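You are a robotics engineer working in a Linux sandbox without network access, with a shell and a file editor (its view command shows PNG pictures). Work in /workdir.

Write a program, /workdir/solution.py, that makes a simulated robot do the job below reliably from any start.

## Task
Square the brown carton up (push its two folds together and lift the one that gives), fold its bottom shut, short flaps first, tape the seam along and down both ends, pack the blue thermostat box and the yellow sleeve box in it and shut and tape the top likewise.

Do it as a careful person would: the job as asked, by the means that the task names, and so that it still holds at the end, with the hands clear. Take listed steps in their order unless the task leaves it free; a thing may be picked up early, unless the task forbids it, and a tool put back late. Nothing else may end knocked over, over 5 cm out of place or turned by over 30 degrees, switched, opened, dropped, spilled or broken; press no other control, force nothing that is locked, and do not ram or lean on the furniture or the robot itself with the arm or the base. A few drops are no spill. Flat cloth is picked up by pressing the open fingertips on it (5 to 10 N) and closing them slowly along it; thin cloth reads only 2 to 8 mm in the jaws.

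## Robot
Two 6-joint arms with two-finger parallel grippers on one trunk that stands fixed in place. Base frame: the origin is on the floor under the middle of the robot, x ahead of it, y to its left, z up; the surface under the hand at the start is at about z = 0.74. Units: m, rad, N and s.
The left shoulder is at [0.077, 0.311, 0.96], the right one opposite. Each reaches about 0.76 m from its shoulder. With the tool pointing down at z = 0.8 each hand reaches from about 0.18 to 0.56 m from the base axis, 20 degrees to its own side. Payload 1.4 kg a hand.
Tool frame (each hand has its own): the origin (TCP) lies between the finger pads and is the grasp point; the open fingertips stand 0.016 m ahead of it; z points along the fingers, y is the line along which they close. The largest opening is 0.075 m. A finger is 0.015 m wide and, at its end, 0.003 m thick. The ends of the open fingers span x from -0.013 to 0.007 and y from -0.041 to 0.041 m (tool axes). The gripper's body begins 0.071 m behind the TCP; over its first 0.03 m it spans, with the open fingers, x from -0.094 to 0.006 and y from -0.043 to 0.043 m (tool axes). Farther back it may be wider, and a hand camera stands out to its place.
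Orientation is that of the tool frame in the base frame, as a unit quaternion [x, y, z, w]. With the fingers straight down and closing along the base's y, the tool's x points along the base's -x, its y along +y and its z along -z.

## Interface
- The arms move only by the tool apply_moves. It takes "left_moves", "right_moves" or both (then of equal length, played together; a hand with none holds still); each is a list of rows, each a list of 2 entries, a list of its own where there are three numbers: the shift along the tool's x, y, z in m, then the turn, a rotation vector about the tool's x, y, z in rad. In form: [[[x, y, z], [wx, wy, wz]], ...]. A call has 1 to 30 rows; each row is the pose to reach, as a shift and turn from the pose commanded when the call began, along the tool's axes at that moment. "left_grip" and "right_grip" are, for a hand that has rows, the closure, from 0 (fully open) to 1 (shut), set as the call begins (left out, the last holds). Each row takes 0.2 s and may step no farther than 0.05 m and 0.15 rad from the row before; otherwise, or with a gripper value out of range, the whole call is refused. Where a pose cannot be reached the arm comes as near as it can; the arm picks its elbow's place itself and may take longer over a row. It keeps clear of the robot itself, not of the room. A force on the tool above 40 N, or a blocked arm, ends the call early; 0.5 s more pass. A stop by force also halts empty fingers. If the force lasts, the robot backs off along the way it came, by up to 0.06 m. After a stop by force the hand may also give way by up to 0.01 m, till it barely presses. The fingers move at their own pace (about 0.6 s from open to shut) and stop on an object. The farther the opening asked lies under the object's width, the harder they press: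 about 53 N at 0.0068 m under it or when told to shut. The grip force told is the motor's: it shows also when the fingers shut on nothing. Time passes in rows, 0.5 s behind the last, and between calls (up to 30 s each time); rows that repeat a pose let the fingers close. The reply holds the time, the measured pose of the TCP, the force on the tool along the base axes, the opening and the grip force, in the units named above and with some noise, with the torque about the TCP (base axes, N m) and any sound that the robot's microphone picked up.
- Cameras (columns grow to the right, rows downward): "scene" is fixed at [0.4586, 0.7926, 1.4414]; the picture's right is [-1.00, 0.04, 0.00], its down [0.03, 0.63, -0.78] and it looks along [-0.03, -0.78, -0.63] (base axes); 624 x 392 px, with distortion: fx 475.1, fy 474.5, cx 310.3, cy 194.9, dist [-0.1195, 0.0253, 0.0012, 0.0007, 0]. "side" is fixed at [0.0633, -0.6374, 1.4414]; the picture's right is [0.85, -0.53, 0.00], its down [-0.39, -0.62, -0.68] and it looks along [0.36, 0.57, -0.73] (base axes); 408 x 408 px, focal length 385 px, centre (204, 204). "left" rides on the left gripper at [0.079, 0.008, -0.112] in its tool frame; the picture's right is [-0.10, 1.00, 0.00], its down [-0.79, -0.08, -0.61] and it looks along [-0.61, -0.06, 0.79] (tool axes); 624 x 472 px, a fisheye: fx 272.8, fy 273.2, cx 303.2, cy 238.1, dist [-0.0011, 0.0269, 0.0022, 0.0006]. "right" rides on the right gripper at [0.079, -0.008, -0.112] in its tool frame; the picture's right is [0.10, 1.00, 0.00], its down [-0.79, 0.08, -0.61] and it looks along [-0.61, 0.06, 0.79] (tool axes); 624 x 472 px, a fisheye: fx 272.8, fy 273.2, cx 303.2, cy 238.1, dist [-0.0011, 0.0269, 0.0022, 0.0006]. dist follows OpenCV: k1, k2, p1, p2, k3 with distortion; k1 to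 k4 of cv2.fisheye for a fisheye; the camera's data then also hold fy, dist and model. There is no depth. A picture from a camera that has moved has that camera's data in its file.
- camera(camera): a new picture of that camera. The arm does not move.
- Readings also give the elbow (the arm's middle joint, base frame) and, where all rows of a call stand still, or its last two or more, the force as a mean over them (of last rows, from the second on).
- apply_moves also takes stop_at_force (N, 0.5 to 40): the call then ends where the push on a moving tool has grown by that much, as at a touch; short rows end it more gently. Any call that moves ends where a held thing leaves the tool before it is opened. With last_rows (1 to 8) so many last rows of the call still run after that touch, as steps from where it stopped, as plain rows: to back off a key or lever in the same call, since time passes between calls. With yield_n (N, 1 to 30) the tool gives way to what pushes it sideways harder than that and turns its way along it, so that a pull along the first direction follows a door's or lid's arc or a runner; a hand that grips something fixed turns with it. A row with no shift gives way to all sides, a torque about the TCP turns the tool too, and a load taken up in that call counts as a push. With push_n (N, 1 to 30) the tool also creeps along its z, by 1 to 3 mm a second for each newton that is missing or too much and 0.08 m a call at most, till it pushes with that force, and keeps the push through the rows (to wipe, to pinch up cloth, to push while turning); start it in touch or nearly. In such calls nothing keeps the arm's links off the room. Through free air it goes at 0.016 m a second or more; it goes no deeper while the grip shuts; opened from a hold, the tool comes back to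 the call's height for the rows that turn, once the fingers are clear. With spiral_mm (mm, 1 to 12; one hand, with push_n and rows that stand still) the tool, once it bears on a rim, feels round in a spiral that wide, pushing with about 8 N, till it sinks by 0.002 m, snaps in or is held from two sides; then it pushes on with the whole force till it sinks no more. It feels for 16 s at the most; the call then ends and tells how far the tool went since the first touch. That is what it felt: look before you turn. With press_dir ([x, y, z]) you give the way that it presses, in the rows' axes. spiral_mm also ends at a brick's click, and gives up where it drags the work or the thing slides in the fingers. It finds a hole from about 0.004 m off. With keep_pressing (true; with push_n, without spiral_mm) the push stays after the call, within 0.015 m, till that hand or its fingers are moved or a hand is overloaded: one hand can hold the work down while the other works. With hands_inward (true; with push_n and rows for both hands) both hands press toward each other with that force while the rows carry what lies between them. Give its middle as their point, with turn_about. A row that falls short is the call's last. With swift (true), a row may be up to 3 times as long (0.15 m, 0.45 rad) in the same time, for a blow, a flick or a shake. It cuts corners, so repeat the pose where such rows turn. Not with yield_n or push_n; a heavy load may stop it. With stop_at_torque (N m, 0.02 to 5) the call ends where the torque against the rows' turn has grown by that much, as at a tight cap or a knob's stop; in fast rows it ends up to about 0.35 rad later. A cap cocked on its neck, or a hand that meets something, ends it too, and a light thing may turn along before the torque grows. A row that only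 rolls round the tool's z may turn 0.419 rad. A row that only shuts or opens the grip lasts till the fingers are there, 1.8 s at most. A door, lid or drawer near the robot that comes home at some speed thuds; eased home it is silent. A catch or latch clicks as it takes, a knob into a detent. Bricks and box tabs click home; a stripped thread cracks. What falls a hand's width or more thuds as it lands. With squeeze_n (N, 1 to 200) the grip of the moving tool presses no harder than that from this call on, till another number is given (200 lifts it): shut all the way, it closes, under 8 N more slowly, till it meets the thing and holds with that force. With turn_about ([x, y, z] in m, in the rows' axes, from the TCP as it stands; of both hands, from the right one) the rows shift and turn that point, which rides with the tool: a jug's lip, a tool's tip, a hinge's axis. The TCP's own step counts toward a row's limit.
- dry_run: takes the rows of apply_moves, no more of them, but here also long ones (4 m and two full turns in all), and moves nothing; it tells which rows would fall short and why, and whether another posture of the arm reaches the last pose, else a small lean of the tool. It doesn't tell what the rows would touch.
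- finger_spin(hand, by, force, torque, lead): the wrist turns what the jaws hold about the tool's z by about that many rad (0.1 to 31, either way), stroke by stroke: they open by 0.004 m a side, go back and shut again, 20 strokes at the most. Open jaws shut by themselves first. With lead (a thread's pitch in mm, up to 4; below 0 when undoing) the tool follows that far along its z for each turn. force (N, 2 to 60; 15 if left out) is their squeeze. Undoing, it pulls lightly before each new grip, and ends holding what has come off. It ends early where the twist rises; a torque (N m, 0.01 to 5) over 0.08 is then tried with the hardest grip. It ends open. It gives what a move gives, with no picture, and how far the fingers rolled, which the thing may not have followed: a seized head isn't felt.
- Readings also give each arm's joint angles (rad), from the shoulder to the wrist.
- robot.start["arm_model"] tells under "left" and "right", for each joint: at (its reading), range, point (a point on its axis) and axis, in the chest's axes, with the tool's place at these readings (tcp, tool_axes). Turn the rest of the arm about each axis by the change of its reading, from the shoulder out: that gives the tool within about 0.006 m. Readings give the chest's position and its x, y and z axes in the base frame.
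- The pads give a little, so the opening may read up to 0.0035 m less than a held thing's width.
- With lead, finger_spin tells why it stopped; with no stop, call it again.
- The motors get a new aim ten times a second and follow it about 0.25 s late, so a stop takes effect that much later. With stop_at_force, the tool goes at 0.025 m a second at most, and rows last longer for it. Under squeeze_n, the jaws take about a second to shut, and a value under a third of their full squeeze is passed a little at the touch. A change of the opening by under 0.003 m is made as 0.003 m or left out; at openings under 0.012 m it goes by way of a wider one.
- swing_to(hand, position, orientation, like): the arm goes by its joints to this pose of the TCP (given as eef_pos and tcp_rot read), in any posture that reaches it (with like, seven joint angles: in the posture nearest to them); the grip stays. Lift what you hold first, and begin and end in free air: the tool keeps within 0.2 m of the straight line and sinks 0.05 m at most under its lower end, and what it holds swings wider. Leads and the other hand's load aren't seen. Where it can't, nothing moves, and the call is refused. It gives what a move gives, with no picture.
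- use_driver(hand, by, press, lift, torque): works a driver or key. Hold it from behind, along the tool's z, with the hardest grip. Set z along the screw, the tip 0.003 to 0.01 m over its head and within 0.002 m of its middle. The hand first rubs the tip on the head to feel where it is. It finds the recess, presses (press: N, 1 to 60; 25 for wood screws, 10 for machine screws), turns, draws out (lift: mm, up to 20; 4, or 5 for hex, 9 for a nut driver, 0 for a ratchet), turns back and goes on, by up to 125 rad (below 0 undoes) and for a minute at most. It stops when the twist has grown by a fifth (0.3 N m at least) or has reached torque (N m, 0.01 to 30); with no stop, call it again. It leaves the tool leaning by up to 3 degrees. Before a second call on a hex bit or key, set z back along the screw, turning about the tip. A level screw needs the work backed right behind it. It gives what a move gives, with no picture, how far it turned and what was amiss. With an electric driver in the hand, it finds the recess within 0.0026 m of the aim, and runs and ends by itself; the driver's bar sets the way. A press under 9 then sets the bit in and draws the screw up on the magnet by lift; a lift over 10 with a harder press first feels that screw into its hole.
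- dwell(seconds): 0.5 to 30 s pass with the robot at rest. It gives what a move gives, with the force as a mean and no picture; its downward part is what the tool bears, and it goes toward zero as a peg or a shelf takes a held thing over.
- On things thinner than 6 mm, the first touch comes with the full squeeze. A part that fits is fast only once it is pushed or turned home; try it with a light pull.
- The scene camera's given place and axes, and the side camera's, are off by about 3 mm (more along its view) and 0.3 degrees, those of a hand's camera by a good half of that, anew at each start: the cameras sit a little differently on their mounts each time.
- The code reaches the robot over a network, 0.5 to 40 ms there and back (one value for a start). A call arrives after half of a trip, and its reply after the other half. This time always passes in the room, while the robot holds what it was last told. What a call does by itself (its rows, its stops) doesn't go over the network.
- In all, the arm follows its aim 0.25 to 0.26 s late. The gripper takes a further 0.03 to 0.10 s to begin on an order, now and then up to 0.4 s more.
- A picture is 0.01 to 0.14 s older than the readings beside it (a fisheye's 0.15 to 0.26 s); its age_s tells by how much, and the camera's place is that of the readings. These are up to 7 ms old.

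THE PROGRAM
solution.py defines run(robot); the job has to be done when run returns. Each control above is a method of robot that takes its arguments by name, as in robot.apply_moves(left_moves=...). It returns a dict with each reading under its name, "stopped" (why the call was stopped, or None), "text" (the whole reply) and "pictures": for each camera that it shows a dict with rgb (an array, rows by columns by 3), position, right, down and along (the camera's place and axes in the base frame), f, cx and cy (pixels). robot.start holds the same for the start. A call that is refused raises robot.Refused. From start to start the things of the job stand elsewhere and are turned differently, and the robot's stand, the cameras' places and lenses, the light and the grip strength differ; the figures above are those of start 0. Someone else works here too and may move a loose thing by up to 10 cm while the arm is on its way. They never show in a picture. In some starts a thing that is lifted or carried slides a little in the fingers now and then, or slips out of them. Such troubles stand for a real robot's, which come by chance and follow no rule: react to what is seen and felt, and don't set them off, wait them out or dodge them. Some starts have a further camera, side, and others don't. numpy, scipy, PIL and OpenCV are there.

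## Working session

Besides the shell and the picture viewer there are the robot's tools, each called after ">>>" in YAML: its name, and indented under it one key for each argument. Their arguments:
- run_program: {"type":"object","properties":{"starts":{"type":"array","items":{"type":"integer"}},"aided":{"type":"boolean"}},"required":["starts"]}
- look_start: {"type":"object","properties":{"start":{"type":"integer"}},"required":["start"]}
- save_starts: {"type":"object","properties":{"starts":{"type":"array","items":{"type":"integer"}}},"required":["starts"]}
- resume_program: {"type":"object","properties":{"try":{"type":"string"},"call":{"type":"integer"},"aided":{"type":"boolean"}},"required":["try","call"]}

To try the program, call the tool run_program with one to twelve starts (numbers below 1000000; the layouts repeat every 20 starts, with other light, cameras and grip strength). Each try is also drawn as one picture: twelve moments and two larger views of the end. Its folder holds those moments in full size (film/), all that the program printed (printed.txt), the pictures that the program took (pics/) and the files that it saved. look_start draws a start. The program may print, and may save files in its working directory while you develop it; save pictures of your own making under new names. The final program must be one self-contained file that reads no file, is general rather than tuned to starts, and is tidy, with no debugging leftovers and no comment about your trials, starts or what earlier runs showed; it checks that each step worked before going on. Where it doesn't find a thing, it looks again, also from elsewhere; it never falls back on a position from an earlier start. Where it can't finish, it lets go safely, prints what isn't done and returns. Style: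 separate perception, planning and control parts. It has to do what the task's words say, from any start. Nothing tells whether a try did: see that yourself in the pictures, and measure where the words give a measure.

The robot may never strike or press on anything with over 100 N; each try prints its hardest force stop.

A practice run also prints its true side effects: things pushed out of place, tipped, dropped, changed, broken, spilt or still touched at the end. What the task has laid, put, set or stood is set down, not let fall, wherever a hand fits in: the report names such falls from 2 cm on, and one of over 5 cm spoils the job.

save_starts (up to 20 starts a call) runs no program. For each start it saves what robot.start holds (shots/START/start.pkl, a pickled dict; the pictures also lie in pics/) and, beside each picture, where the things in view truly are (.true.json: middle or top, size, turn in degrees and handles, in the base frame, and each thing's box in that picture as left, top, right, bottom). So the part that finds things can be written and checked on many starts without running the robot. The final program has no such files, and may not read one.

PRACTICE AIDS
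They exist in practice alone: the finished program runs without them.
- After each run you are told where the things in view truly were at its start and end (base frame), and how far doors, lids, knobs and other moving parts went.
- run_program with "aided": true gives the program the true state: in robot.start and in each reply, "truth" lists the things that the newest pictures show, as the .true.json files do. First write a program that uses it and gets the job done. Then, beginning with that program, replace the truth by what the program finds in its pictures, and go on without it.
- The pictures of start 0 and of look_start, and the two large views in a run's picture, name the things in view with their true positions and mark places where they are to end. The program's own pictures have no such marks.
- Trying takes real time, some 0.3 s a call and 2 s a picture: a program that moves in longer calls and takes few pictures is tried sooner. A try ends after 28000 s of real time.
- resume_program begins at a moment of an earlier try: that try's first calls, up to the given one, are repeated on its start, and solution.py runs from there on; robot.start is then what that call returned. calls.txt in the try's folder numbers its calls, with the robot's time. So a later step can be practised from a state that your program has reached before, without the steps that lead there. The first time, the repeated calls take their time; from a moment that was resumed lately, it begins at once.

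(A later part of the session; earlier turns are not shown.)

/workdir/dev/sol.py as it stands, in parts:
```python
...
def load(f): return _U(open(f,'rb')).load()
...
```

```bash
cd /workdir; cat dev/exp25.py; cat dev/ctl.py
```

```text
def run(robot):
    b=Bot(robot); b.cam('scene'); T=b.truth; c=T['brown carton']
    J=lambda h,P,**k: b.go(h,*jway(h,b.cmd[h],P),**k)
    R=rz(-89*D)@DOWN; P=(np.array([0.406,0.105,0.765]),R)
    J('left',up(P,0.1)); b.go('left',P,step=0.02); b.grip('left',1,7,squeeze_n=12); b.go('left',up(P,0.06),step=0.02)
    P=(np.array([0.33,0.24,0.765]),rz(0)@DOWN); b.go('left',up(P,0.06),P,step=0.02); b.grip('left',0,squeeze_n=200); b.go('left',up(P,0.1))
    C=np.array(c['centre']); C[2]=0.74; Q=rz((c['yaw']+90)*D)
    W=lambda x,y,z: C+Q@[x,y,z]
    RL=Q@frame(dirv(-80,35),[-1,0,0]); RR=Q@frame([0,0.45,-1],[0,1,0])
    b.both(jway('left',b.cmd['left'],tip(W(0,0.125,0.15),RL)),jway('right',b.cmd['right'],tip(W(0,-0.28,0.15),RR)),1,1)
    b.both([tip(W(0,0.125,0.03),RL)],[tip(W(0,-0.28,0.03),RR)])
    b.go('left',tip(W(0,0.125,-0.02),RL),stop_at_force=8); b.cam('left')
    b.go('right',tip(W(0,-0.28,-0.02),RR),stop_at_force=8)
    zl=(b.cmd['left'][0]+RL@[0,0,0.016])[2]-0.74; zr=(b.cmd['right'][0]+RR@[0,0,0.016])[2]-0.74; log(zl,zr)
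    b.both([tip(W(0,0.105,zl+0.001),RL)],[tip(W(0,-0.26,zr+0.001),RR)],step=0.005); b.cam('right'); b.tell()
    arc=lambda a: tip(W(0,-0.110-0.148*np.cos(a*D),zr+0.144*np.sin(a*D)),RR)
    a0=0
    for a in (20,50,90,110,125):
        b.go('right',*[arc(x) for x in np.arange(a0+5,a+1,5)],step=0.02); a0=a; b.cam('scene'); b.tell(a)
    b.cam('left');b.cam('right')
    b.go('right',*[arc(x) for x in np.arange(120,69,-5)],step=0.02); b.cam('scene'); b.tell('rel')
    b.go('right',*[arc(x) for x in np.arange(65,39,-5)],step=0.02); b.cam('scene'); b.tell('rel40')
    b.go('right',*[arc(x) for x in np.arange(35,14,-5)],step=0.02); b.cam('scene'); b.tell('rel15')
    robot.dwell(seconds=10); b.cam('scene'); b.tell('rel15')
    # live from 35
    c=b.truth['back wall']; C=np.array(c['centre']); C[2]=0.74; Q=rz((b.truth['brown carton']['yaw']+90)*D)
    def st(tag,c='scene'):
        b.cam(c); b.tell(tag)
    def grasp(E,phi,bend,Y=np.eye(3),skew=3,side=-1):
        Q=Y@ry(phi*D); a=Q[:,0]; w=Q[:,2]
        H=np.array(E)-a*0.176+w*0.148
        Qf=Y@ry((phi+bend)*D); d=Qf[:,0]; n=Qf[:,2]
        z=d*np.cos(skew*D)+Y[:,1]*np.sin(skew*D)
        return H-d*0.06,frame(z,side*np.cross(n,z))
    E=W(0.1255,-0.01,0); G=grasp(E,0,32,Q); pre=(G[0]+[-0.035,0,-0.018],G[1])
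    b.go('left',tip(W(0,0.26,0.03),RL),tip(W(0,0.32,0.25),RL))
    b.go('right',(b.cmd['right'][0]+[0,-0.03,0.16],DOWN))
    b.go('right',*jway('right',b.cmd['right'],up(G,0.1)),up(pre,0.06),pre,grip=0); b.cam('right')
    b.go('right',up(G,-0.018),G,step=0.01); b.grip('right',1,5); st('shut')
    ye=-0.16
    b.go('right',*[grasp([xe,y,.74],phi,bend) for xe,y,phi,bend in ((.48,-0.2,20,15),(.36,ye,45,0),(.29,ye,60,0),(.29,ye,75,-3),(.29,ye,90,-5))],step=0.012,turn=0.04); st('B','side')
    Rl=frame([0.4,-0.5,-1],[-1,-1,0])
    yl=ye+0.01+0.105; zr=0.9165
    def fl(a,r=0.062): return tip([0.335,yl-r*np.sin(a*D)+0.004*np.cos(a*D),zr+r*np.cos(a*D)+0.004*np.sin(a*D)],Rl)
    P=tip([0.36,yl+0.10,0.978],Rl); b.go('left',P); b.cam('left')
    b.go('left',fl(0),step=0.008); st(0,'side'); b.cam('left')
    # live from 49
    b.go('left',tip([0.335,yl-0.008,0.978],Rl),tip([0.335,yl+0.04,0.978],Rl),step=0.008); st('left off','side')
    b.grip('right',0); b.go('right',(b.cmd['right'][0]+[-0.01,0,0.035],b.cmd['right'][1])); st('free','side')
    T=b.truth; cl=np.array(T['left wall']['centre']); cr=np.array(T['right wall']['centre']); cl[2]=cr[2]=0.9165; log(cl,cr)
    Rl=frame([0.3,-0.2,-1],[-1,0,0]); Rr=frame([0.3,0.2,-1],[-1,0,0])
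    def fl(h,a,r=0.06,lag=0.008):
        s=SG[h]; n=np.array([0,s,0]); c=(cl if s<0 else cr)
        return tip(c+n*(r*np.sin(a*D)+(lag-0.006)*np.cos(a*D))+[0,0,r*np.cos(a*D)+0.002*np.sin(a*D)],Rl if s<0 else Rr)
    b.go('right',(fl('right',-40)[0]+[0,-0.03,0.07],Rr))
    b.both([fl('left',-30)],[fl('right',-30)],1,1)
    def arc(a0,a1,r=0.06):
        A=np.linspace(a0,a1,int(abs(a1-a0)/6)+1)[1:]; b.play({h:[fl(h,a,r) for a in A] for h in SG}); st(a1,'side')
    arc(-30,30); arc(30,60); arc(60,90,0.05); b.cam('left'); b.cam('right'); arc(90,20,0.05);  arc(20,110,0.045); arc(110,130,0.04); b.cam('right'); arc(130,20,0.045); b.cam('right')
    # live from 74
    T=b.truth; cl=np.array(T['left wall']['centre']); cr=np.array(T['right wall']['centre']); cl[2]=cr[2]=0.9165; log(cl,cr)
    Y=rz(5*D); RR={'left':Y@frame([0.4,-0.1,-1],[-1,0,0]),'right':Y@frame([0.15,0,-1],[-1,0,0])}
    def at(h,inw,z): return tip((cl if h=='left' else cr)+Y@[0,SG[h]*inw,z],RR[h])
    b.both([at('left',0,0.05)],[at('right',0,0.05)],0,0)
    b.both([at('left',0.003,0.0),at('left',0.0,-0.025)],[at('right',0.003,0.0),at('right',0.0,-0.025)],step=0.008); st('in','side')
    b.play({h:[b.cmd[h]]*8 for h in SG},{h:1 for h in SG},squeeze_n=15); st('pinch','side')
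    # live from 79
    Cn=np.array([0.38,-0.04,0.9165]); Co=(cl+cr)/2; Yn=rz(-5*D)
    mv=lambda P,dz: (Cn+Yn@(P[0]-Co)+[0,0,dz],Yn@P[1])
    P={h:b.cmd[h] for h in SG}
    b.both(*[[up(P[h],0.012),mv(P[h],0.012),mv(P[h],0)] for h in SG],step=0.015); st('moved','side')
    b.play({h:[b.cmd[h]]*4 for h in SG},{h:0 for h in SG},squeeze_n=200)
    b.both(*[[up(b.cmd[h],0.06),(b.cmd[h][0]+[-0.02,-0.08*SG[h],0.08],ry(-8*D)@b.cmd[h][1])] for h in SG],step=0.015); st('out','side')
    zr=0.9165
    def carton(zr):
        T=b.truth; cl=np.array(T['left wall']['centre']); cr=np.array(T['right wall']['centre']); C=(cl+cr)/2; C[2]=zr
        if MOCK and REC.k>RESUME[1]: return np.array([.3845,-.055,zr]),rz(2*D),lambda x,y,z: np.array([.3845,-.055,zr])+rz(2*D)@[x,y,z]
        if cl[1]<cr[1]: cl,cr=cr,cl
        yaw=np.arctan2(-(cl-cr)[0],(cl-cr)[1]); log('carton',C,yaw/D); Y=rz(yaw)
        return C,Y,lambda x,y,z: C+Y@[x,y,z]
    def long_flaps(zr):
        C,Y,W=carton(zr)
        def fg(h,th,back=0,r=0.054,inset=0.012,lead=0):
            which,end,pitch=(-1,1,8) if h=='left' else (1,-1,22)
            out=Y@[which,0,0]; ax=Y@[0,end,0]; d=np.array([0,0,1.])*np.cos(th*D)-out*np.sin(th*D)
            z=-ax*np.cos(pitch*D)-d*np.sin(pitch*D); x=ax*np.sin(pitch*D)-d*np.cos(pitch*D)
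            L=rv(np.cross([0,0,1.],-out)*lead*D); return C+out*0.076+ax*(0.105-inset)+d*r-L@z*back,L@frame(z,x)
        b.both(*[jway(h,b.cmd[h],fg(h,0,0.045,lead=18 if h=='right' else 0)) for h in SG]); b.cam('left'); b.cam('right')
        b.both(*[[fg(h,0,lead=15 if h=='right' else 0)] for h in SG],step=0.01)
        b.play({h:[b.cmd[h]]*5 for h in SG},{h:1 for h in SG}); st('grip','side')
        def roll(a0,a1,b0,b1,n=8):
            b.play({'left':[fg('left',a) for a in np.linspace(a0,a1,n+1)[1:]],'right':[fg('right',a) for a in np.linspace(b0,b1,n+1)[1:]]}); st((a1,b1),'side')
        roll(0,25,12,25,4); roll(25,55,25,55,5); roll(55,80,55,50,4); b.cam('left'); b.cam('right'); robot.dwell(seconds=30); 
        b.go('left',fg('left',65),fg('left',55),grip=0.6,step=0.01); b.go('left',fg('left',50,0.06),step=0.01); st('left off','side')
        b.go('right',*[fg('right',a) for a in (56,62,68,74)]); st('far','side'); b.cam('right')
        b.go('right',*[fg('right',a) for a in (66,58,50,42)]); b.go('right',fg('right',42,0.06),grip=0.6,step=0.01); st('off','side'); robot.dwell(seconds=20); st('off','side'); b.cam('left')
    long_flaps(zr)
    # live from 111
    C,Y,W=carton(zr)
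    def fgl(C,Y,th,back=0,r=0.054,inset=0.012,pitch=8):
        out=Y@[-1,0,0]; ax=Y@[0,1,0]; d=np.array([0,0,1.])*np.cos(th*D)-out*np.sin(th*D)
        z=-ax*np.cos(pitch*D)-d*np.sin(pitch*D); x=ax*np.sin(pitch*D)-d*np.cos(pitch*D)
        return C+out*0.076+ax*(0.105-inset)+d*r-z*back,frame(z,x)
    J('right',(np.array([0.38,-0.40,0.97]),ry(-20*D)@DOWN),grip=0)
    b.go('left',fgl(C,Y,43,0.05),fgl(C,Y,43),step=0.01); b.grip('left',1,5)
    Cn=np.array([0.415,-0.11,zr]); Yn=rz(35*D)
    b.go('left',up(fgl(C,Y,43),0.004),up(fgl(Cn,Yn,43),0.004),fgl(Cn,Yn,43),step=0.012,turn=0.06); st('moved','side')
    b.go('left',fgl(Cn,Yn,43,0.06),grip=0.6,step=0.01); st('off','side')
    C,Y,W=carton(zr)
    if fake(): C,Y=Cn,Yn; W=lambda x,y,z: C+Y@[x,y,z]
    Gc=np.array([0.515,-0.572,0.769]); Gq=rz(17*D); R=Gq@ry(-25*D)@DOWN; p=Gc+Gq@[-0.062,-0.017,-0.002]
    J('right',(p+[0,0,0.1],R)); b.go('right',(p,R),step=0.02); b.grip('right',1,6)
    pk=np.array([0.31,-0.62,p[2]]); Rk=rz(30*D)@ry(-25*D)@DOWN
    b.go('right',(p+[0,0,0.05],R),(pk+[0,0,0.05],Rk),(pk,Rk),step=0.015); b.grip('right',0); b.go('right',(pk+[0,0,0.1],Rk)); b.cam('right'); t=b.truth['red tape gun']; log(t)
    Gc=np.array(t['centre']); Gq=rz(t['yaw']*D)
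    if fake(): Gq=rz(30*D); Gc=pk-Gq@[-0.062,-0.017,-0.002]
    p=Gc+Gq@[-0.062,-0.017,-0.002]; R=Gq@rz(np.pi)@DOWN; park=(p,R)
    J('right',(p+[0,0,0.1],R)); b.cam('right'); b.go('right',(p,R),step=0.02); b.grip('right',1,6); b.go('right',(p+[0,0,0.2],R),step=0.02); b.cam('right')
    gr=grip_in_gun(-0.062,0,True); az=90+np.arctan2(Y[1,0],Y[0,0])/D
    corr=[np.zeros(3),np.zeros(3)]
    def G(y,z,lean,F=(0,0,0)):
        Q=rv(corr[1])@gun_R(az,lean); P=gun_hand(W(0,y,z)+corr[0],Q,gr)
        return loaded('right',P,(np.array([0,0,5.]),P[0]+Q@[0.08,0.017,0]),(Y@np.array(F,float),W(0,y,z)+corr[0]))
    def gun_true(lean):
        t=b.truth['red tape gun']; c=np.array(t['centre']); d=c-np.array(t['handles'][0]); Q=gun_R(az,lean)
        for _ in range(3): Q=rv(np.cross(unit(Q@[.0933,.017,0]),unit(d)))@Q
        ro=c+Q@[.1415,-.05,0]; log('  roller',Y.T@(ro-C),'tilt',logR(Q@gun_R(az,lean).T)/D); return ro,Q
    J('right',G(-0.16,0.05,10))
    RH=frame(dirv(-115,47),[0,0,1])
    def bar(s): return np.array([-.013,0,.016])+s*np.array([-.681,0,-.732])
    def hold(z,F,x=0,y=0.06,s=0.05):
        P=(W(x,y,z)-RH@bar(s),RH); return loaded('left',P,(np.array([0,0,-F]),W(x,y,z)))
    b.go('left',up(b.cmd['left'],0.08)); b.go('left',*jway('left',b.cmd['left'],hold(0.09,0)),hold(0.075,0),grip=1); b.cam('left')
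    for _ in range(2):
        b.cam('scene'); ro,Q=gun_true(10)
        if not fake(): corr[0]+=W(0,-0.16,0.05)-ro; corr[1]+=logR(gun_R(az,10)@Q.T)
        b.go('right',G(-0.16,0.05,10))
    b.cam('scene'); gun_true(10); log(corr)
    for z,F in ((0.05,2),(0.035,6),(0.02,10),(0.004,14)):
        b.go('left',hold(z,F),step=0.008); st(z,'side'); pm,Rm=pose(b.last,'left'); log('  tip',Y.T@(pm+Rm@bar(.05)-C),logR(Rm@RH.T)/D)
    b.cam('left'); b.cam('scene')
    # live from 153
    for el in (52,57):
        RH=frame(dirv(-115,el),[0,0,1])
        b.go('left',hold(0.004,14),step=0.008,turn=0.04); st(el,'side'); pm,Rm=pose(b.last,'left'); log('  tip',Y.T@(pm+Rm@bar(.05)-C),logR(Rm@RH.T)/D); b.cam('scene')
    # live from 159
    Ch,Yh=C,Y
    def hold(z,F,x=0,y=0.06,s=0.05):
        at=Ch+Yh@[x,y,z]; return loaded('left',(at-RH@bar(s),RH),(np.array([0,0,-F]),at))
    if not fake(): C,Y,W=carton(zr)
    b.go('right',G(-0.16,-0.045,10),G(-0.13,-0.045,10),step=0.02); b.cam('scene'); gun_true(10); b.cam('left')
    def tp(tag,lean):
        b.cam('scene',tag); gun_true(lean); b.tell(tag)
    b.go('right',G(-0.1195,-0.045,10),G(-0.1195,-0.045,10,(0,5,0)),step=0.005,hold=3); tp('wall',10)
    b.go('right',G(-0.1195,-0.005,10,(0,5,0)),step=0.005); tp('up',10)
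    b.go('right',G(-0.1195,0.010,10,(0,3,0)),G(-0.113,0.024,10,(0,2,0)),G(-0.095,0.024,10),G(-0.09,0.015,10,(0,1,-4)),step=0.005); tp('down',10)
    b.go('right',G(-0.04,0.015,0,(0,1,-4)),G(-0.0,0.015,-10,(0,1,-4)),step=0.008); tp('top',-10); b.cam('left')
    b.go('left',hold(0.004,0),hold(0.025,0),hold(0.025,0,0.05,0.065,0),hold(0.004,0,0.05,0.065,0),hold(0.004,10,0.05,0.065,0),step=0.015); tp('keep',-10); b.cam('left')
    b.go('right',G(0.05,0.015,15,(0,0,-4)),G(0.095,0.015,42,(0,0,-4)),step=0.008,turn=0.05); tp('end',42); b.cam('left')
    b.go('right',G(0.105,0.015,42,(0,0,-3)),G(0.116,0.014,42),G(0.124,0.006,42),G(0.122,-0.005,42),step=0.004); tp('round',42); b.cam('side')
    b.go('right',G(0.1195,-0.008,42,(0,-4,0)),step=0.004); tp('wall',42)
    b.go('right',G(0.1195,-0.05,42,(0,-4,0)),step=0.005); tp('down',42); b.cam('side')
    b.go('right',G(0.1195,-.05,36,(0,-4,0)),step=0.004,turn=0.04); tp('cut',36)
    # live from 188
    b.go('right',G(0.14,-.04,33),step=0.01)
    b.go('left',hold(0.004,0,0.05,0.065,0),hold(0.05,0,0.07,0.08,0),step=0.015); b.go('right',G(0.14,.04,20),G(0.05,.05,10),G(-0.16,.05,10),step=0.02)
    p,R=park; J('right',(p+[0,0,0.2],R)); b.go('right',(p+[0,0,0.03],R),step=0.02); b.go('right',(p+[0,0,0.01],R),step=0.005); b.grip('right',0); b.go('right',(p+[0,0,0.15],R)); b.cam('right'); log(b.truth['red tape gun'])
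    b.go('left',hold(0.05,0,0.07,0.2,0)); J('left',view_pose('left',W(0,0.27,0.03),W(0,0.105,-0.03))); b.cam('left'); b.cam('scene')
    C,Y,W=carton(zr)
    if fake(): C,Y=np.array([.405,-.124,zr]),rz(39*D)
    def sq(h,c,yaw,psi,F,out=0,g=40,upc=1,dz=0,yy=0):
        s=SG[h]; Q=rz(yaw*D)@ry(-psi*D); R=rz(yy*D)@Q@frame([0,s*np.cos(g*D),-np.sin(g*D)],[0,0,upc]); n=rz(yaw*D)@[0,s,0]
        at=np.array(c)-n*(0.105+0.004+out); return loaded(h,tip(at,R),(n*F,at))
    def drag(h,c,yaw,F,out=0):
        return sq(h,c,yaw,0,F,out,35,-1) if h=='left' else sq(h,c,yaw,35,F,out,55,1)
    c0=C+[0,0,-0.05]; y0=np.arctan2(Y[1,0],Y[0,0])/D; c1=np.array([.385,-0.0,c0[2]])
    b.both(*[jway(h,b.cmd[h],drag(h,c0,y0,0,0.04)) for h in SG],1,1); b.cam('left'); b.cam('right')
    b.both(*[[drag(h,c0,y0,0,0.005),drag(h,c0,y0,4)] for h in SG],step=0.006); st('squeeze','scene')
    b.play({h:[drag(h,c0+(c1-c0)*f,y0*(1-f),4) for f in np.linspace(0,1,16)] for h in SG}); st('dragged','scene')
    b.both(*[[drag(h,c1,0,0,0.04)] for h in SG],step=0.008); st('off','scene')
    # live from 211
    def sqz(h,c,yaw,psi,F,out=0):
        R=rz(yaw*D)@ry(-psi*D)@frame([0,SG[h]*.7,-.7],[-1,0,0]); n=rz(yaw*D)@[0,SG[h],0]; a=np.array(c)-n*(0.108+out); return loaded(h,tip(a,R),(n*F,a))
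    g0=np.array([.417,.002,.857])+rz(5*D)@[-.045,0,0]; g1=np.array([.42,-.06,.92]); g2=np.array([.42,-.06,.863])
    b.both(*[[up(b.cmd[h],0.06)] for h in SG],1,1); b.both(*[jway(h,b.cmd[h],up(sqz(h,g0,5,35,0,0.035),0.06))+[sqz(h,g0,5,35,0,0.035)] for h in SG])
    b.both(*[[sqz(h,g0,5,35,0,0.005),sqz(h,g0,5,35,8)] for h in SG],step=0.006); st('squeeze','scene')
    b.both(*[[sqz(h,(g0+g1)/2,2,25,8)] for h in SG],step=0.008); st('half','scene')
    b.both(*[[sqz(h,g1,0,10,8)] for h in SG],step=0.008); st('up','scene')
    b.both(*[[sqz(h,g2,0,0,8)] for h in SG],step=0.008); st('down','scene')
    b.both(*[[sqz(h,g2,0,0,0,0.04),up(sqz(h,g2,0,10,0,0.07),0.1)] for h in SG],step=0.015); st('off','scene'); b.cam('side'); log({k:v['centre'] for k,v in b.truth.items() if 'wall' in k})
    b.both(jway('left',b.cmd['left'],(np.array([.36,.13,1.0]),frame([.3,-.1,-1],[-1,0,0]))),jway('right',b.cmd['right'],view_pose('right',[.36,-.12,1.03],[.33,.13,1.03],0.92))); b.cam('right')
    # live from 227
    J('left',(np.array([.33,.28,.93]),DOWN),grip=0)
    def tipg(E,phi,bend,Y,yo=-0.04,skew=3):
        Q=Y@ry(phi*D); H=np.array(E)-Q[:,0]*0.101+Q[:,2]*0.152+Y[:,1]*yo
        Qf=Y@ry((phi+bend)*D); d=Qf[:,0]; n=Qf[:,2]; z=d*np.cos(skew*D)+Y[:,1]*np.sin(skew*D)
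        return H-d*0.06,frame(z,-np.cross(n,z))
    Y=rz(2*D); E=np.array([.4825,-.065,.74]); Gp=tipg(E,0,32,Y); pre=(Gp[0]+[-0.035,0,-0.018],Gp[1])
    b.go('right',*jway('right',b.cmd['right'],up(pre,0.07)),pre,grip=0,hold=2); b.cam('right')
    b.go('right',up(Gp,-0.018),Gp,step=0.01); b.grip('right',1,5,squeeze_n=200); st('shut')
    b.go('right',*[tipg([xe,y,.74],phi,bend,Y) for xe,y,phi,bend in ((.44,-0.05,20,15),(.36,-.02,45,0),(.30,0,60,0),(.285,.02,75,-3),(.285,.02,90,-5))],step=0.012,turn=0.05); st('U','side')
    b.grip('right',0); b.go('right',(b.cmd['right'][0]+[-0.005,0,0.04],b.cmd['right'][1]),(np.array([.33,-.25,.95]),DOWN)); st('free','scene')
    def upright():
        C,Y,W=carton(.841)
        if fake(): C,Y=np.array([.36,.02,.841]),rz(2*D)
        return C,Y,lambda x,y,z: C+Y@[x,y,z]
    for nm,zb in (('yellow sleeve box',.772),('blue thermostat box',.812)):
        C,Y,W=upright(); t=b.truth[nm]; c=np.array(t['centre']); cands=[]
        for k in (0,180):
            R=rz((t['yaw']+k)*D)@DOWN; cands.append([(c+[0,0,.02],R),(c+[0,0,.12],R)])
        P,Pa=best('left',cands); J('left',Pa,grip=0); b.cam('left'); b.go('left',P,step=.02,hold=3); b.grip('left',1,7,squeeze_n=12); b.go('left',up(P,.05),step=.01); robot.dwell(seconds=1); b.go('left',Pa,hold=3)
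        R=Y@rz(-90*D)@DOWN; Q=(W(0,0.006,zb+.02-.841),R); hi=(W(0,0.006,.125),R)
        b.go('left',*jway('left',b.cmd['left'],(W(0,.2,.125),R)),hi,hold=3); b.cam('left'); st('over','scene'); log(b.truth[nm])
        b.go('left',Q,step=.015,hold=3); b.cam('left'); st('in','scene'); log(b.truth[nm])
        b.grip('left',0.15,4,squeeze_n=200); b.go('left',hi,step=.02,hold=2); b.cam('left'); st('out','scene'); log(b.truth[nm]); b.go('left',(W(0,.2,.125),R))
import json,pickle,sys,os,cv2
LOGF=open('log.txt','w'); MOCK=False
def log(*a):
    print(*a,file=LOGF,flush=True)
def path_rows(p0,R0,way,step=0.04,turn=0.12):
    out=[]; pa,Ra=p0,R0
    for pb,Rb in way:
        pb=np.asarray(pb,float); w=logR(Ra.T@Rb)
        n=int(max(1,np.ceil(np.linalg.norm(pb-pa)/step),np.ceil(np.linalg.norm(w)/turn)))
        for k in range(1,n+1): out.append((pa+(pb-pa)*k/n,Ra@rv(w*k/n)))
        pa,Ra=pb,Rb
    return out
class Bot:
    def __init__(s,robot):
        s.r=robot; s.last=robot.start; s.n=0
        if 'left_eef_pos' not in s.last: s.last=robot.dwell(seconds=0.5)
        s.cmd={h:pose(s.last,h) for h in SG}; s.truth={}; s.w={h:0.075 for h in SG}
    def play(s,poses,grips={},**k):
        n=max(len(v) for v in poses.values())
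        for h in poses:
            poses[h]=list(poses[h])+[poses[h][-1]]*(n-len(poses[h]))
            m=min(margin(h,*x) for x in poses[h])
            if m<0.0:
                bad=[x for x in poses[h] if margin(h,*x)<0][0]; log('LOW MARGIN',h,m,bad[0],ik(h,*bad))
                if not MOCK: raise SystemExit('margin')
        if MOCK:
            g=[gap(*[spheres(h,*(poses[h][i] if h in poses else s.cmd[h]),s.w[h]) for h in SG]) for i in range(n)]
            if min(g)<0.01: log('ARM GAP',REC.k+1,round(min(g),3),int(np.argmin(g)),n)
        for h,g in grips.items():
            if g is not None: s.w[h]=0.075*(1-g)
        for i in range(0,n,30):
            a={}
            for h,ps in poses.items():
                p0,R0=s.cmd[h]
                a[h+'_moves']=[[(R0.T@(p-p0)).tolist(),logR(R0.T@R).tolist()] for p,R in ps[i:i+30]]
                if h in grips and grips[h] is not None: a[h+'_grip']=grips[h]
            r=s.r.apply_moves(**a,**k); s.last=r
            for h,ps in poses.items():
                s.cmd[h]=ps[i:i+30][-1]; pm,Rm=pose(r,h)
                log(' %s [%d] t=%.1f'%(h[0],REC.k,r['clock']),'p',pm,'err',np.round((pm-s.cmd[h][0])*1000,1),np.round(logR(Rm@s.cmd[h][1].T)/D,1),'F',r[h+'_wrist_force'],'w',r[h+'_gripper_width'])
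                if 'out of reach' in r['text'] and not r['stopped']: r['stopped']='reach'
                if r['stopped'] or 'push_n' in k or 'yield_n' in k: s.cmd[h]=(pm,Rm)
            extra=[l for l in r['text'].split('\n') if not l.startswith(('clock','left_','right_','chest','left joints','right joints'))]
            if extra: log('   TEXT',str(extra)[:150])
            if r['stopped']: break
        return r
    def go(s,h,*way,grip=None,step=0.04,turn=0.12,hold=0,**k):
        ps=path_rows(*s.cmd[h],way,step,turn); return s.play({h:ps+[ps[-1]]*hold},{h:grip},**k)
    def both(s,left,right,lg=None,rg=None,step=0.04,turn=0.12,**k):
        return s.play({'left':path_rows(*s.cmd['left'],left,step,turn),'right':path_rows(*s.cmd['right'],right,step,turn)},{'left':lg,'right':rg},**k)
    def grip(s,h,g,n=4,**k): return s.play({h:[s.cmd[h]]*n},{h:g},**k)
    def swing(s,h,p,R):
        q=ik(h,p,R)
        r=s.r.swing_to(hand=h,position=list(map(float,p)),orientation=Rot.from_matrix(R).as_quat().tolist(),like=[q[0],q[1],0.,*q[2:]]); s.last=r
        s.cmd[h]=(np.array(p,float),R); pm,Rm=pose(r,h)
        log(' swing',h,'err',np.round((pm-p)*1000,1),np.round(logR(Rm@R.T)/D,1),r['stopped'])
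        if r['stopped']: s.cmd[h]=(pm,Rm)
        return r
    def cam(s,c,tag=''):
        r=s.r.camera(camera=c); p=r['pictures'][c]; s.n+=1
        for t in r.get('truth',[]): s.truth[t['name'].replace('brown carton ','')]=t
        nm='p%02d_%s_%s'%(s.n,c,tag)
        cv2.imwrite(nm+'.png',p['rgb'][:,:,::-1])
        pickle.dump(dict(pic=p,truth=r.get('truth'),last={k:v for k,v in s.last.items() if k not in('pictures','truth')}),open(nm+'.pkl','wb'))
        return p
    def tell(s,tag=''):
        for t in s.last.get('truth',[]): s.truth[t['name'].replace('brown carton ','')]=t
        T=s.truth; c=T.get('brown carton',{})
        log('# [%d]'%REC.k,tag,'carton',c.get('centre'),c.get('yaw'),c.get('tilt'),'|',' '.join('%s=%.0f'%(''.join(w[0] for w in k.split()),v['now']) for k,v in sorted(T.items()) if 'now' in v))

def cam_dir(u,v):
    th=np.hypot(u,v); d=np.array([u,v,0])*np.sinc(th/np.pi)+[0,0,np.cos(th)]
    return np.c_[[0,1,0],[-.79,0,-.61],[-.61,0,.79]]@d
def view_pose(h,c,target,zmin=0.76):
    """tool pose with the camera at c that has the target in the upper part of the picture"""
    c=np.array(c,float); al=unit(np.array(target)-c); best=(-9,)
    for u in (-.5,-.25,0,.25,.5):
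      for v in (-.55,-.4,-.25):
        for a in np.arange(0,360,10)*D:
            R=frame(al,np.cross(al,[.1,.2,1]))@rz(a)@frame(cam_dir(u,v),[1,0,0]).T
            p=c-R@[0.079,0,-0.112]
            if min(p[2]+0.016*R[2,2]-0.045*abs(R[2,1]),(p+R@[-.094,0,-.071])[2]-0.06*abs(R[2,1]))<zmin: continue
            m=min(margin(h,p,R),0.2)-0.05*abs(u)
            if m>best[0]: best=(m,p,R)
    log('view',best[0]); return best[1:]
def jway(h,A,B,n=None):
    qa,qb=ik(h,*A),ik(h,*B); n=n or int(max(2,np.abs(qb-qa).max()/0.1))
    return [fk(h,qa+(qb-qa)*k/n) for k in range(1,n+1)]
def dirv(az,el): return np.array([np.cos(az*D)*np.cos(el*D),np.sin(az*D)*np.cos(el*D),-np.sin(el*D)])
def tip(P,R): return (np.asarray(P,float)-R@[0.0,0,0.016],R)
def best(h,cands):
    c=max(cands,key=lambda c:min(margin(h,*x) for x in c)); log('best',min(margin(h,*x) for x in c)); return c
def up(P,dz): return (P[0]+[0,0,dz],P[1])
def track(b,goal,off,gain=0.8,lim=0.05,**k):
    """one closed-loop step: goal {hand:(p,R)}, off {hand:[dp,dw]} is updated"""
    ps={}
    for h,(p,R) in goal.items():
        o=off.setdefault(h,[np.zeros(3),np.zeros(3)])
        ps[h]=path_rows(*b.cmd[h],[(p+o[0],rv(o[1])@R)],0.01,0.06)
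    r=b.play(ps,**k)
    for h,(p,R) in goal.items():
        pm,Rm=pose(r,h); o=off[h]; o[0]+=gain*(p-pm); o[1]+=0.5*gain*logR(R@Rm.T)
        o[0]*=min(1,lim/(np.linalg.norm(o[0])+1e-9))
    return r
def fake(): return MOCK and (not RESUME or REC.k>RESUME[1])
```

```bash
cd /workdir; dev/lg 044_start19 5 | head -40; ls runs/044_start19 runs/044_start19/film; tail -30 runs/044_start19/calls.txt | cut -c1-200; ls runs | tail -30; ls -d runs/*start19 | head -40
```

```text
== step 5 square_up at call 87 t=129 real=179
 [88] t=132 l [0.466 0.054 0.789] e[ 1.  1. -1.] 0.6d F[-6.  0.  1.] w0.000
 [89] t=136 r [ 0.361 -0.368  0.796] e[-2. -1.  0.] 0.5d F[-2.  2.  0.] w0.000
# [92] fit18 carton q=0.98 sc16/16 le64/66 ri80/81 x=0.413 y=-0.159 yaw=-14 sd2.2  n[-4  0  0] f[-5  0  0] l[-3  0  0] r[-5  0  0] | 
 [93] t=138 l [0.461 0.051 0.748] e[ 0. -0.  8.] 2.1d F[-3.  3.  8.] w0.000 r [ 0.36  -0.365  0.757] e[-0. -0.  5.] 0.7d F[-4. -2. 12.] w0.000
 [94] t=140 l [0.459 0.036 0.749] e[3. 3. 9.] 2.3d F[3. 7. 7.] w0.000 r [ 0.364 -0.355  0.756] e[-1. -9.  3.] 1.8d F[ -4. -15.  19.] w0.000
 [95] t=146 r [ 0.425 -0.116  0.875] e[1. 1. 1.] 0.1d F[-4. -1. -0.] w0.000
 [96] t=149 r [ 0.378 -0.303  0.859] e[ 1. -2.  2.] 0.5d F[ 0. -1.  2.] w0.000
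 [97] t=152 l [0.483 0.126 0.825] e[ 1. -0. -5.] 0.7d F[ 1. -0. -2.] w0.000 r [ 0.359 -0.377  0.957] e[ 1.  2. -1.] 0.7d F[ 0. -1. -2.] w0.000
# [100] fit19 carton q=0.35 sc42/47 le6/74 ri27/95 x=0.397 y=-0.234 yaw=-14 wall=82 sd3.2  l[-12 -44  76] n[ 0  8 -9] l[-19 -73  70] n[ 7 37 -2] | 
 [101] t=154 l [0.459 0.031 0.949] e[ 5.  2. -3.] 0.3d F[-2.  0. -2.] w0.000
 [103] t=157 r [ 0.434 -0.244  0.947] e[-3. -1. -2.] 0.6d F[-0. -1.  2.] w0.000
# [106] fit20 carton q=0.31 le5/114 ri69/86 sc5/26 si1/32 x=0.450 y=-0.188 yaw=-15 wall=53 sd2.6  n[ 27 -59   0] r[ 24 -59  52] l[ 36 -28  57] r[ 31 -30  59] | 
 [107] t=160 l [ 0.34  -0.11   0.982] e[-1.  2. -5.] 0.4d F[ 1. -2. -1.] w0.000
 [109] t=164 r [ 0.299 -0.188  0.977] e[ 1. -0.  2.] 0.3d F[3. 0. 2.] w0.000
# [112] fit21 carton q=0.31 le27/88 ri2/109 le54/107 ri19/71 sc9/41 si38/69 x=0.429 y=-0.114 yaw=-14 wall=70 sd2.2  n[ 0 -3  0] r[ 3 14 62] n[ -7 -32  -6] r[10 43 69] | 
 [113] t=171 l [ 0.477 -0.021  0.968] e[-1. -0. -2.] 0.6d F[ 5. -3.  2.] w0.000
 [115] t=176 r [ 0.453 -0.254  0.953] e[-2.  1.  0.] 0.7d F[-2.  3.  1.] w0.000
# [118] fit22 carton q=0.24 le26/88 ri2/99 le45/110 ri19/69 le19/121 ri6/115 sc4/14 si36/41 x=0.429 y=-0.115 yaw=-14 wall=67 sd1.7  n[ 2 -1  0] r[ 5 13 61] n[ -5 -30  -6] r[12 42 68] | 
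!! Trouble('the carton is not to be seen') 
runs/044_start19:
calls.txt
film
film.png
fit1.pkl
fit10.pkl
fit11.pkl
fit12.pkl
fit13.pkl
fit14.pkl
fit15.pkl
fit16.pkl
fit17.pkl
fit18.pkl
fit19.pkl
fit2.pkl
fit20.pkl
fit21.pkl
fit22.pkl
fit3.pkl
fit4.pkl
fit5.pkl
fit6.pkl
fit7.pkl
fit8.pkl
fit9.pkl
log.txt
pics
printed.txt
solution.py
step0.pkl
step1.pkl
step2.pkl
step3.pkl
step4.pkl
step5.pkl

runs/044_start19/film:
00_0s.png
01_8s.png
02_32s.png
03_54s.png
04_67s.png
05_82s.png
06_96s.png
07_112s.png
08_123s.png
09_146s.png
10_176s.png
11_178s.png
92 136.1 s camera
93 138.0 s apply_moves
94 139.5 s apply_moves
95 145.6 s apply_moves
96 149.4 s apply_moves
97 151.5 s apply_moves
98 151.5 s camera
99 151.5 s camera
100 151.6 s camera
101 154.0 s apply_moves
102 154.0 s camera
103 156.9 s apply_moves
104 156.9 s camera
105 156.9 s camera
106 157.0 s camera
107 160.4 s apply_moves
108 160.4 s camera
109 163.9 s apply_moves
110 163.9 s camera
111 164.0 s camera
112 164.0 s camera
113 170.8 s apply_moves
114 170.8 s camera
115 176.1 s apply_moves
116 176.1 s camera
117 176.2 s camera
118 176.2 s camera
119 177.7 s camera
120 177.7 s camera
121 177.7 s camera
023_start19
024_start19
025_start19
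026_start19
027_start19
028_start19
029_start19
030_start19
031_start19
032_start19
033_start19
034_start19
035_start19
036_start19
037_start19
038_start19
039_start19
040_start19
041_start19
042_start19
043_start1
043_start10
043_start11
043_start13
043_start18
043_start21
044_start12
044_start19
044_start4
044_start7
runs/004_start19
runs/005_start19
runs/006_start19
runs/007_start19
runs/008_start19
runs/009_start19
runs/010_start19
runs/011_start19
runs/012_start19
runs/013_start19
runs/014_start19
runs/015_start19
runs/016_start19
runs/017_start19
runs/018_start19
runs/019_start19
runs/020_start19
runs/021_start19
runs/022_start19
runs/023_start19
runs/024_start19
runs/025_start19
runs/026_start19
runs/027_start19
runs/028_start19
runs/029_start19
runs/030_start19
runs/031_start19
runs/032_start19
runs/033_start19
runs/034_start19
runs/035_start19
runs/036_start19
runs/037_start19
runs/038_start19
runs/039_start19
runs/040_start19
runs/041_start19
runs/042_start19
runs/044_start19
```

```bash
cd /workdir; for r in 012 013 014; do echo $r; ls runs/${r}_start19 | head -3; grep -E "\[(1[0-9]|2[0-6])\]" runs/${r}_start19/log.txt | cut -c1-170 | head -30; break; done; python3 - <<E
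import json,glob
t=json.load(open(glob.glob('shots/19/**/*scene*.true.json',recursive=True)[0]))
for x in (t if isinstance(t,list) else t['things']):
    if 'wall' in x['name'] or x['name']=='brown carton': print({k:v for k,v in x.items() if k!='box'})
E
```

```text
012
calls.txt
film
film.png
 l [10] t=23.4 p [ 0.3922 -0.0127  0.7802] err [1.7 1.7 1. ] [0.4 0.1 0.1] F [-4.3, 1.1, 3.5] w 0.0
 r [10] t=23.4 p [ 0.4128 -0.4381  0.7887] err [-2.2  0.1  4.1] [-0.3 -0.2  0.5] F [1.3, -2.3, -0.2] w 0.0
 l [11] t=25.9 p [ 0.3916 -0.0144  0.7451] err [ 1.1  0.  15.9] [-1.4 -0.  -0.7] F [3.0, 0.6, -2.7] w 0.0
 r [13] t=28.4 p [ 0.4119 -0.4368  0.7555] err [-3.1  1.4 20.9] [ 0.3 -0.2  0.4] F [2.1, -2.4, -0.2] w 0.0
 l [14] t=29.7 p [ 0.3943 -0.03    0.7461] err [2.7 4.4 0. ] [0.4 0.4 0.1] F [-3.8, 9.9, 7.2] w 0.0
 r [14] t=29.7 p [ 0.4172 -0.4255  0.7554] err [ 3.2 -7.3 -1.1] [-1.4 -1.  -0.1] F [3.9, -9.8, 3.7] w 0.0
# [15]  carton [0.401, -0.147, 0.742] -87.0 0 | bbf=0 btf=0 bw=178 fbf=0 ftf=0 lbf=0 ltf=0 lw=2 rbf=-0 rw=2
 r [16] t=31.1 p [ 0.4209 -0.4221  0.7959] err [  7.5 -14.8  -8.9] [-4.1 -1.6  0.3] F [1.6, -7.8, -1.9] w 0.0
# [17] 20 carton [0.403, -0.148, 0.752] -86.0 6 | bbf=0 btf=0 bw=178 fbf=0 ftf=0 lbf=0 ltf=0 lw=2 rbf=-0 rw=2
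 r [18] t=32.8 p [ 0.4183 -0.383   0.8548] err [  7.2 -19.6 -11. ] [-6.  -1.8  0.5] F [2.8, -12.0, 4.4] w 0.0
# [19] 50 carton [0.403, -0.148, 0.742] -86.0 0 | bbf=0 btf=0 bw=139 fbf=0 ftf=0 lbf=0 ltf=0 lw=41 rbf=-0 rw=41
 r [20] t=35.0 p [ 0.4097 -0.2594  0.9065] err [3.6 9.  7. ] [ 3.  -0.9 -0.5] F [5.1, -2.8, 7.2] w 0.0
# [21] 90 carton [0.403, -0.148, 0.743] -86.0 1 | bbf=0 btf=0 bw=84 fbf=0 ftf=0 lbf=0 ltf=0 lw=96 rbf=-0 rtf=-0 rw=96
 r [22] t=36.3 p [ 0.4059 -0.2091  0.8958] err [2.4 8.8 5. ] [ 3.3 -0.4 -0. ] F [5.1, -1.6, 3.6] w 0.0
# [23] 110 carton [0.403, -0.15, 0.743] -86.0 1 | bbf=0 btf=0 bw=64 fbf=0 ftf=0 lbf=0 ltf=0 lw=116 rbf=-0 rtf=-0 rw=116
 r [24] t=37.5 p [ 0.4    -0.1859  0.8711] err [-1.7 -2.3 -2.4] [-0.4  0.2  0.1] F [-1.5, -5.7, 5.2] w 0.0
# [25] 125 carton [0.401, -0.163, 0.749] -87.0 4 | bbf=0 btf=0 bw=45 fbf=0 ftf=0 lbf=0 ltf=2 lw=135 rbf=-0 rtf=-0 rw=135
{'name': 'brown carton', 'centre': [0.4, -0.152, 0.742], 'size': [0.21, 0.101, 0.004], 'yaw': -87.0, 'tilt': 0, 'foot_top_z': [0.74, 0.743]}
{'name': 'brown carton left wall', 'centre': [0.399, -0.122, 0.748], 'moves': 'turns', 'axis': [-1.0, -0.05, 0.0], 'pivot': [0.403, -0.197, 0.749], 'now': 2.0, 'shut_open': [90.0, 0.0]}
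{'name': 'brown carton back wall', 'centre': [0.408, -0.302, 0.751], 'moves': 'turns', 'axis': [-1.0, -0.05, 0.0], 'pivot': [0.414, -0.407, 0.749], 'now': 178.0, 'shut_open': [90.0, 0.0]}
{'name': 'brown carton right wall', 'centre': [0.41, -0.332, 0.744], 'moves': 'turns', 'axis': [-1.0, -0.05, 0.0], 'pivot': [0.406, -0.257, 0.743], 'now': 2.0, 'shut_open': [90.0, 0.0]}
```

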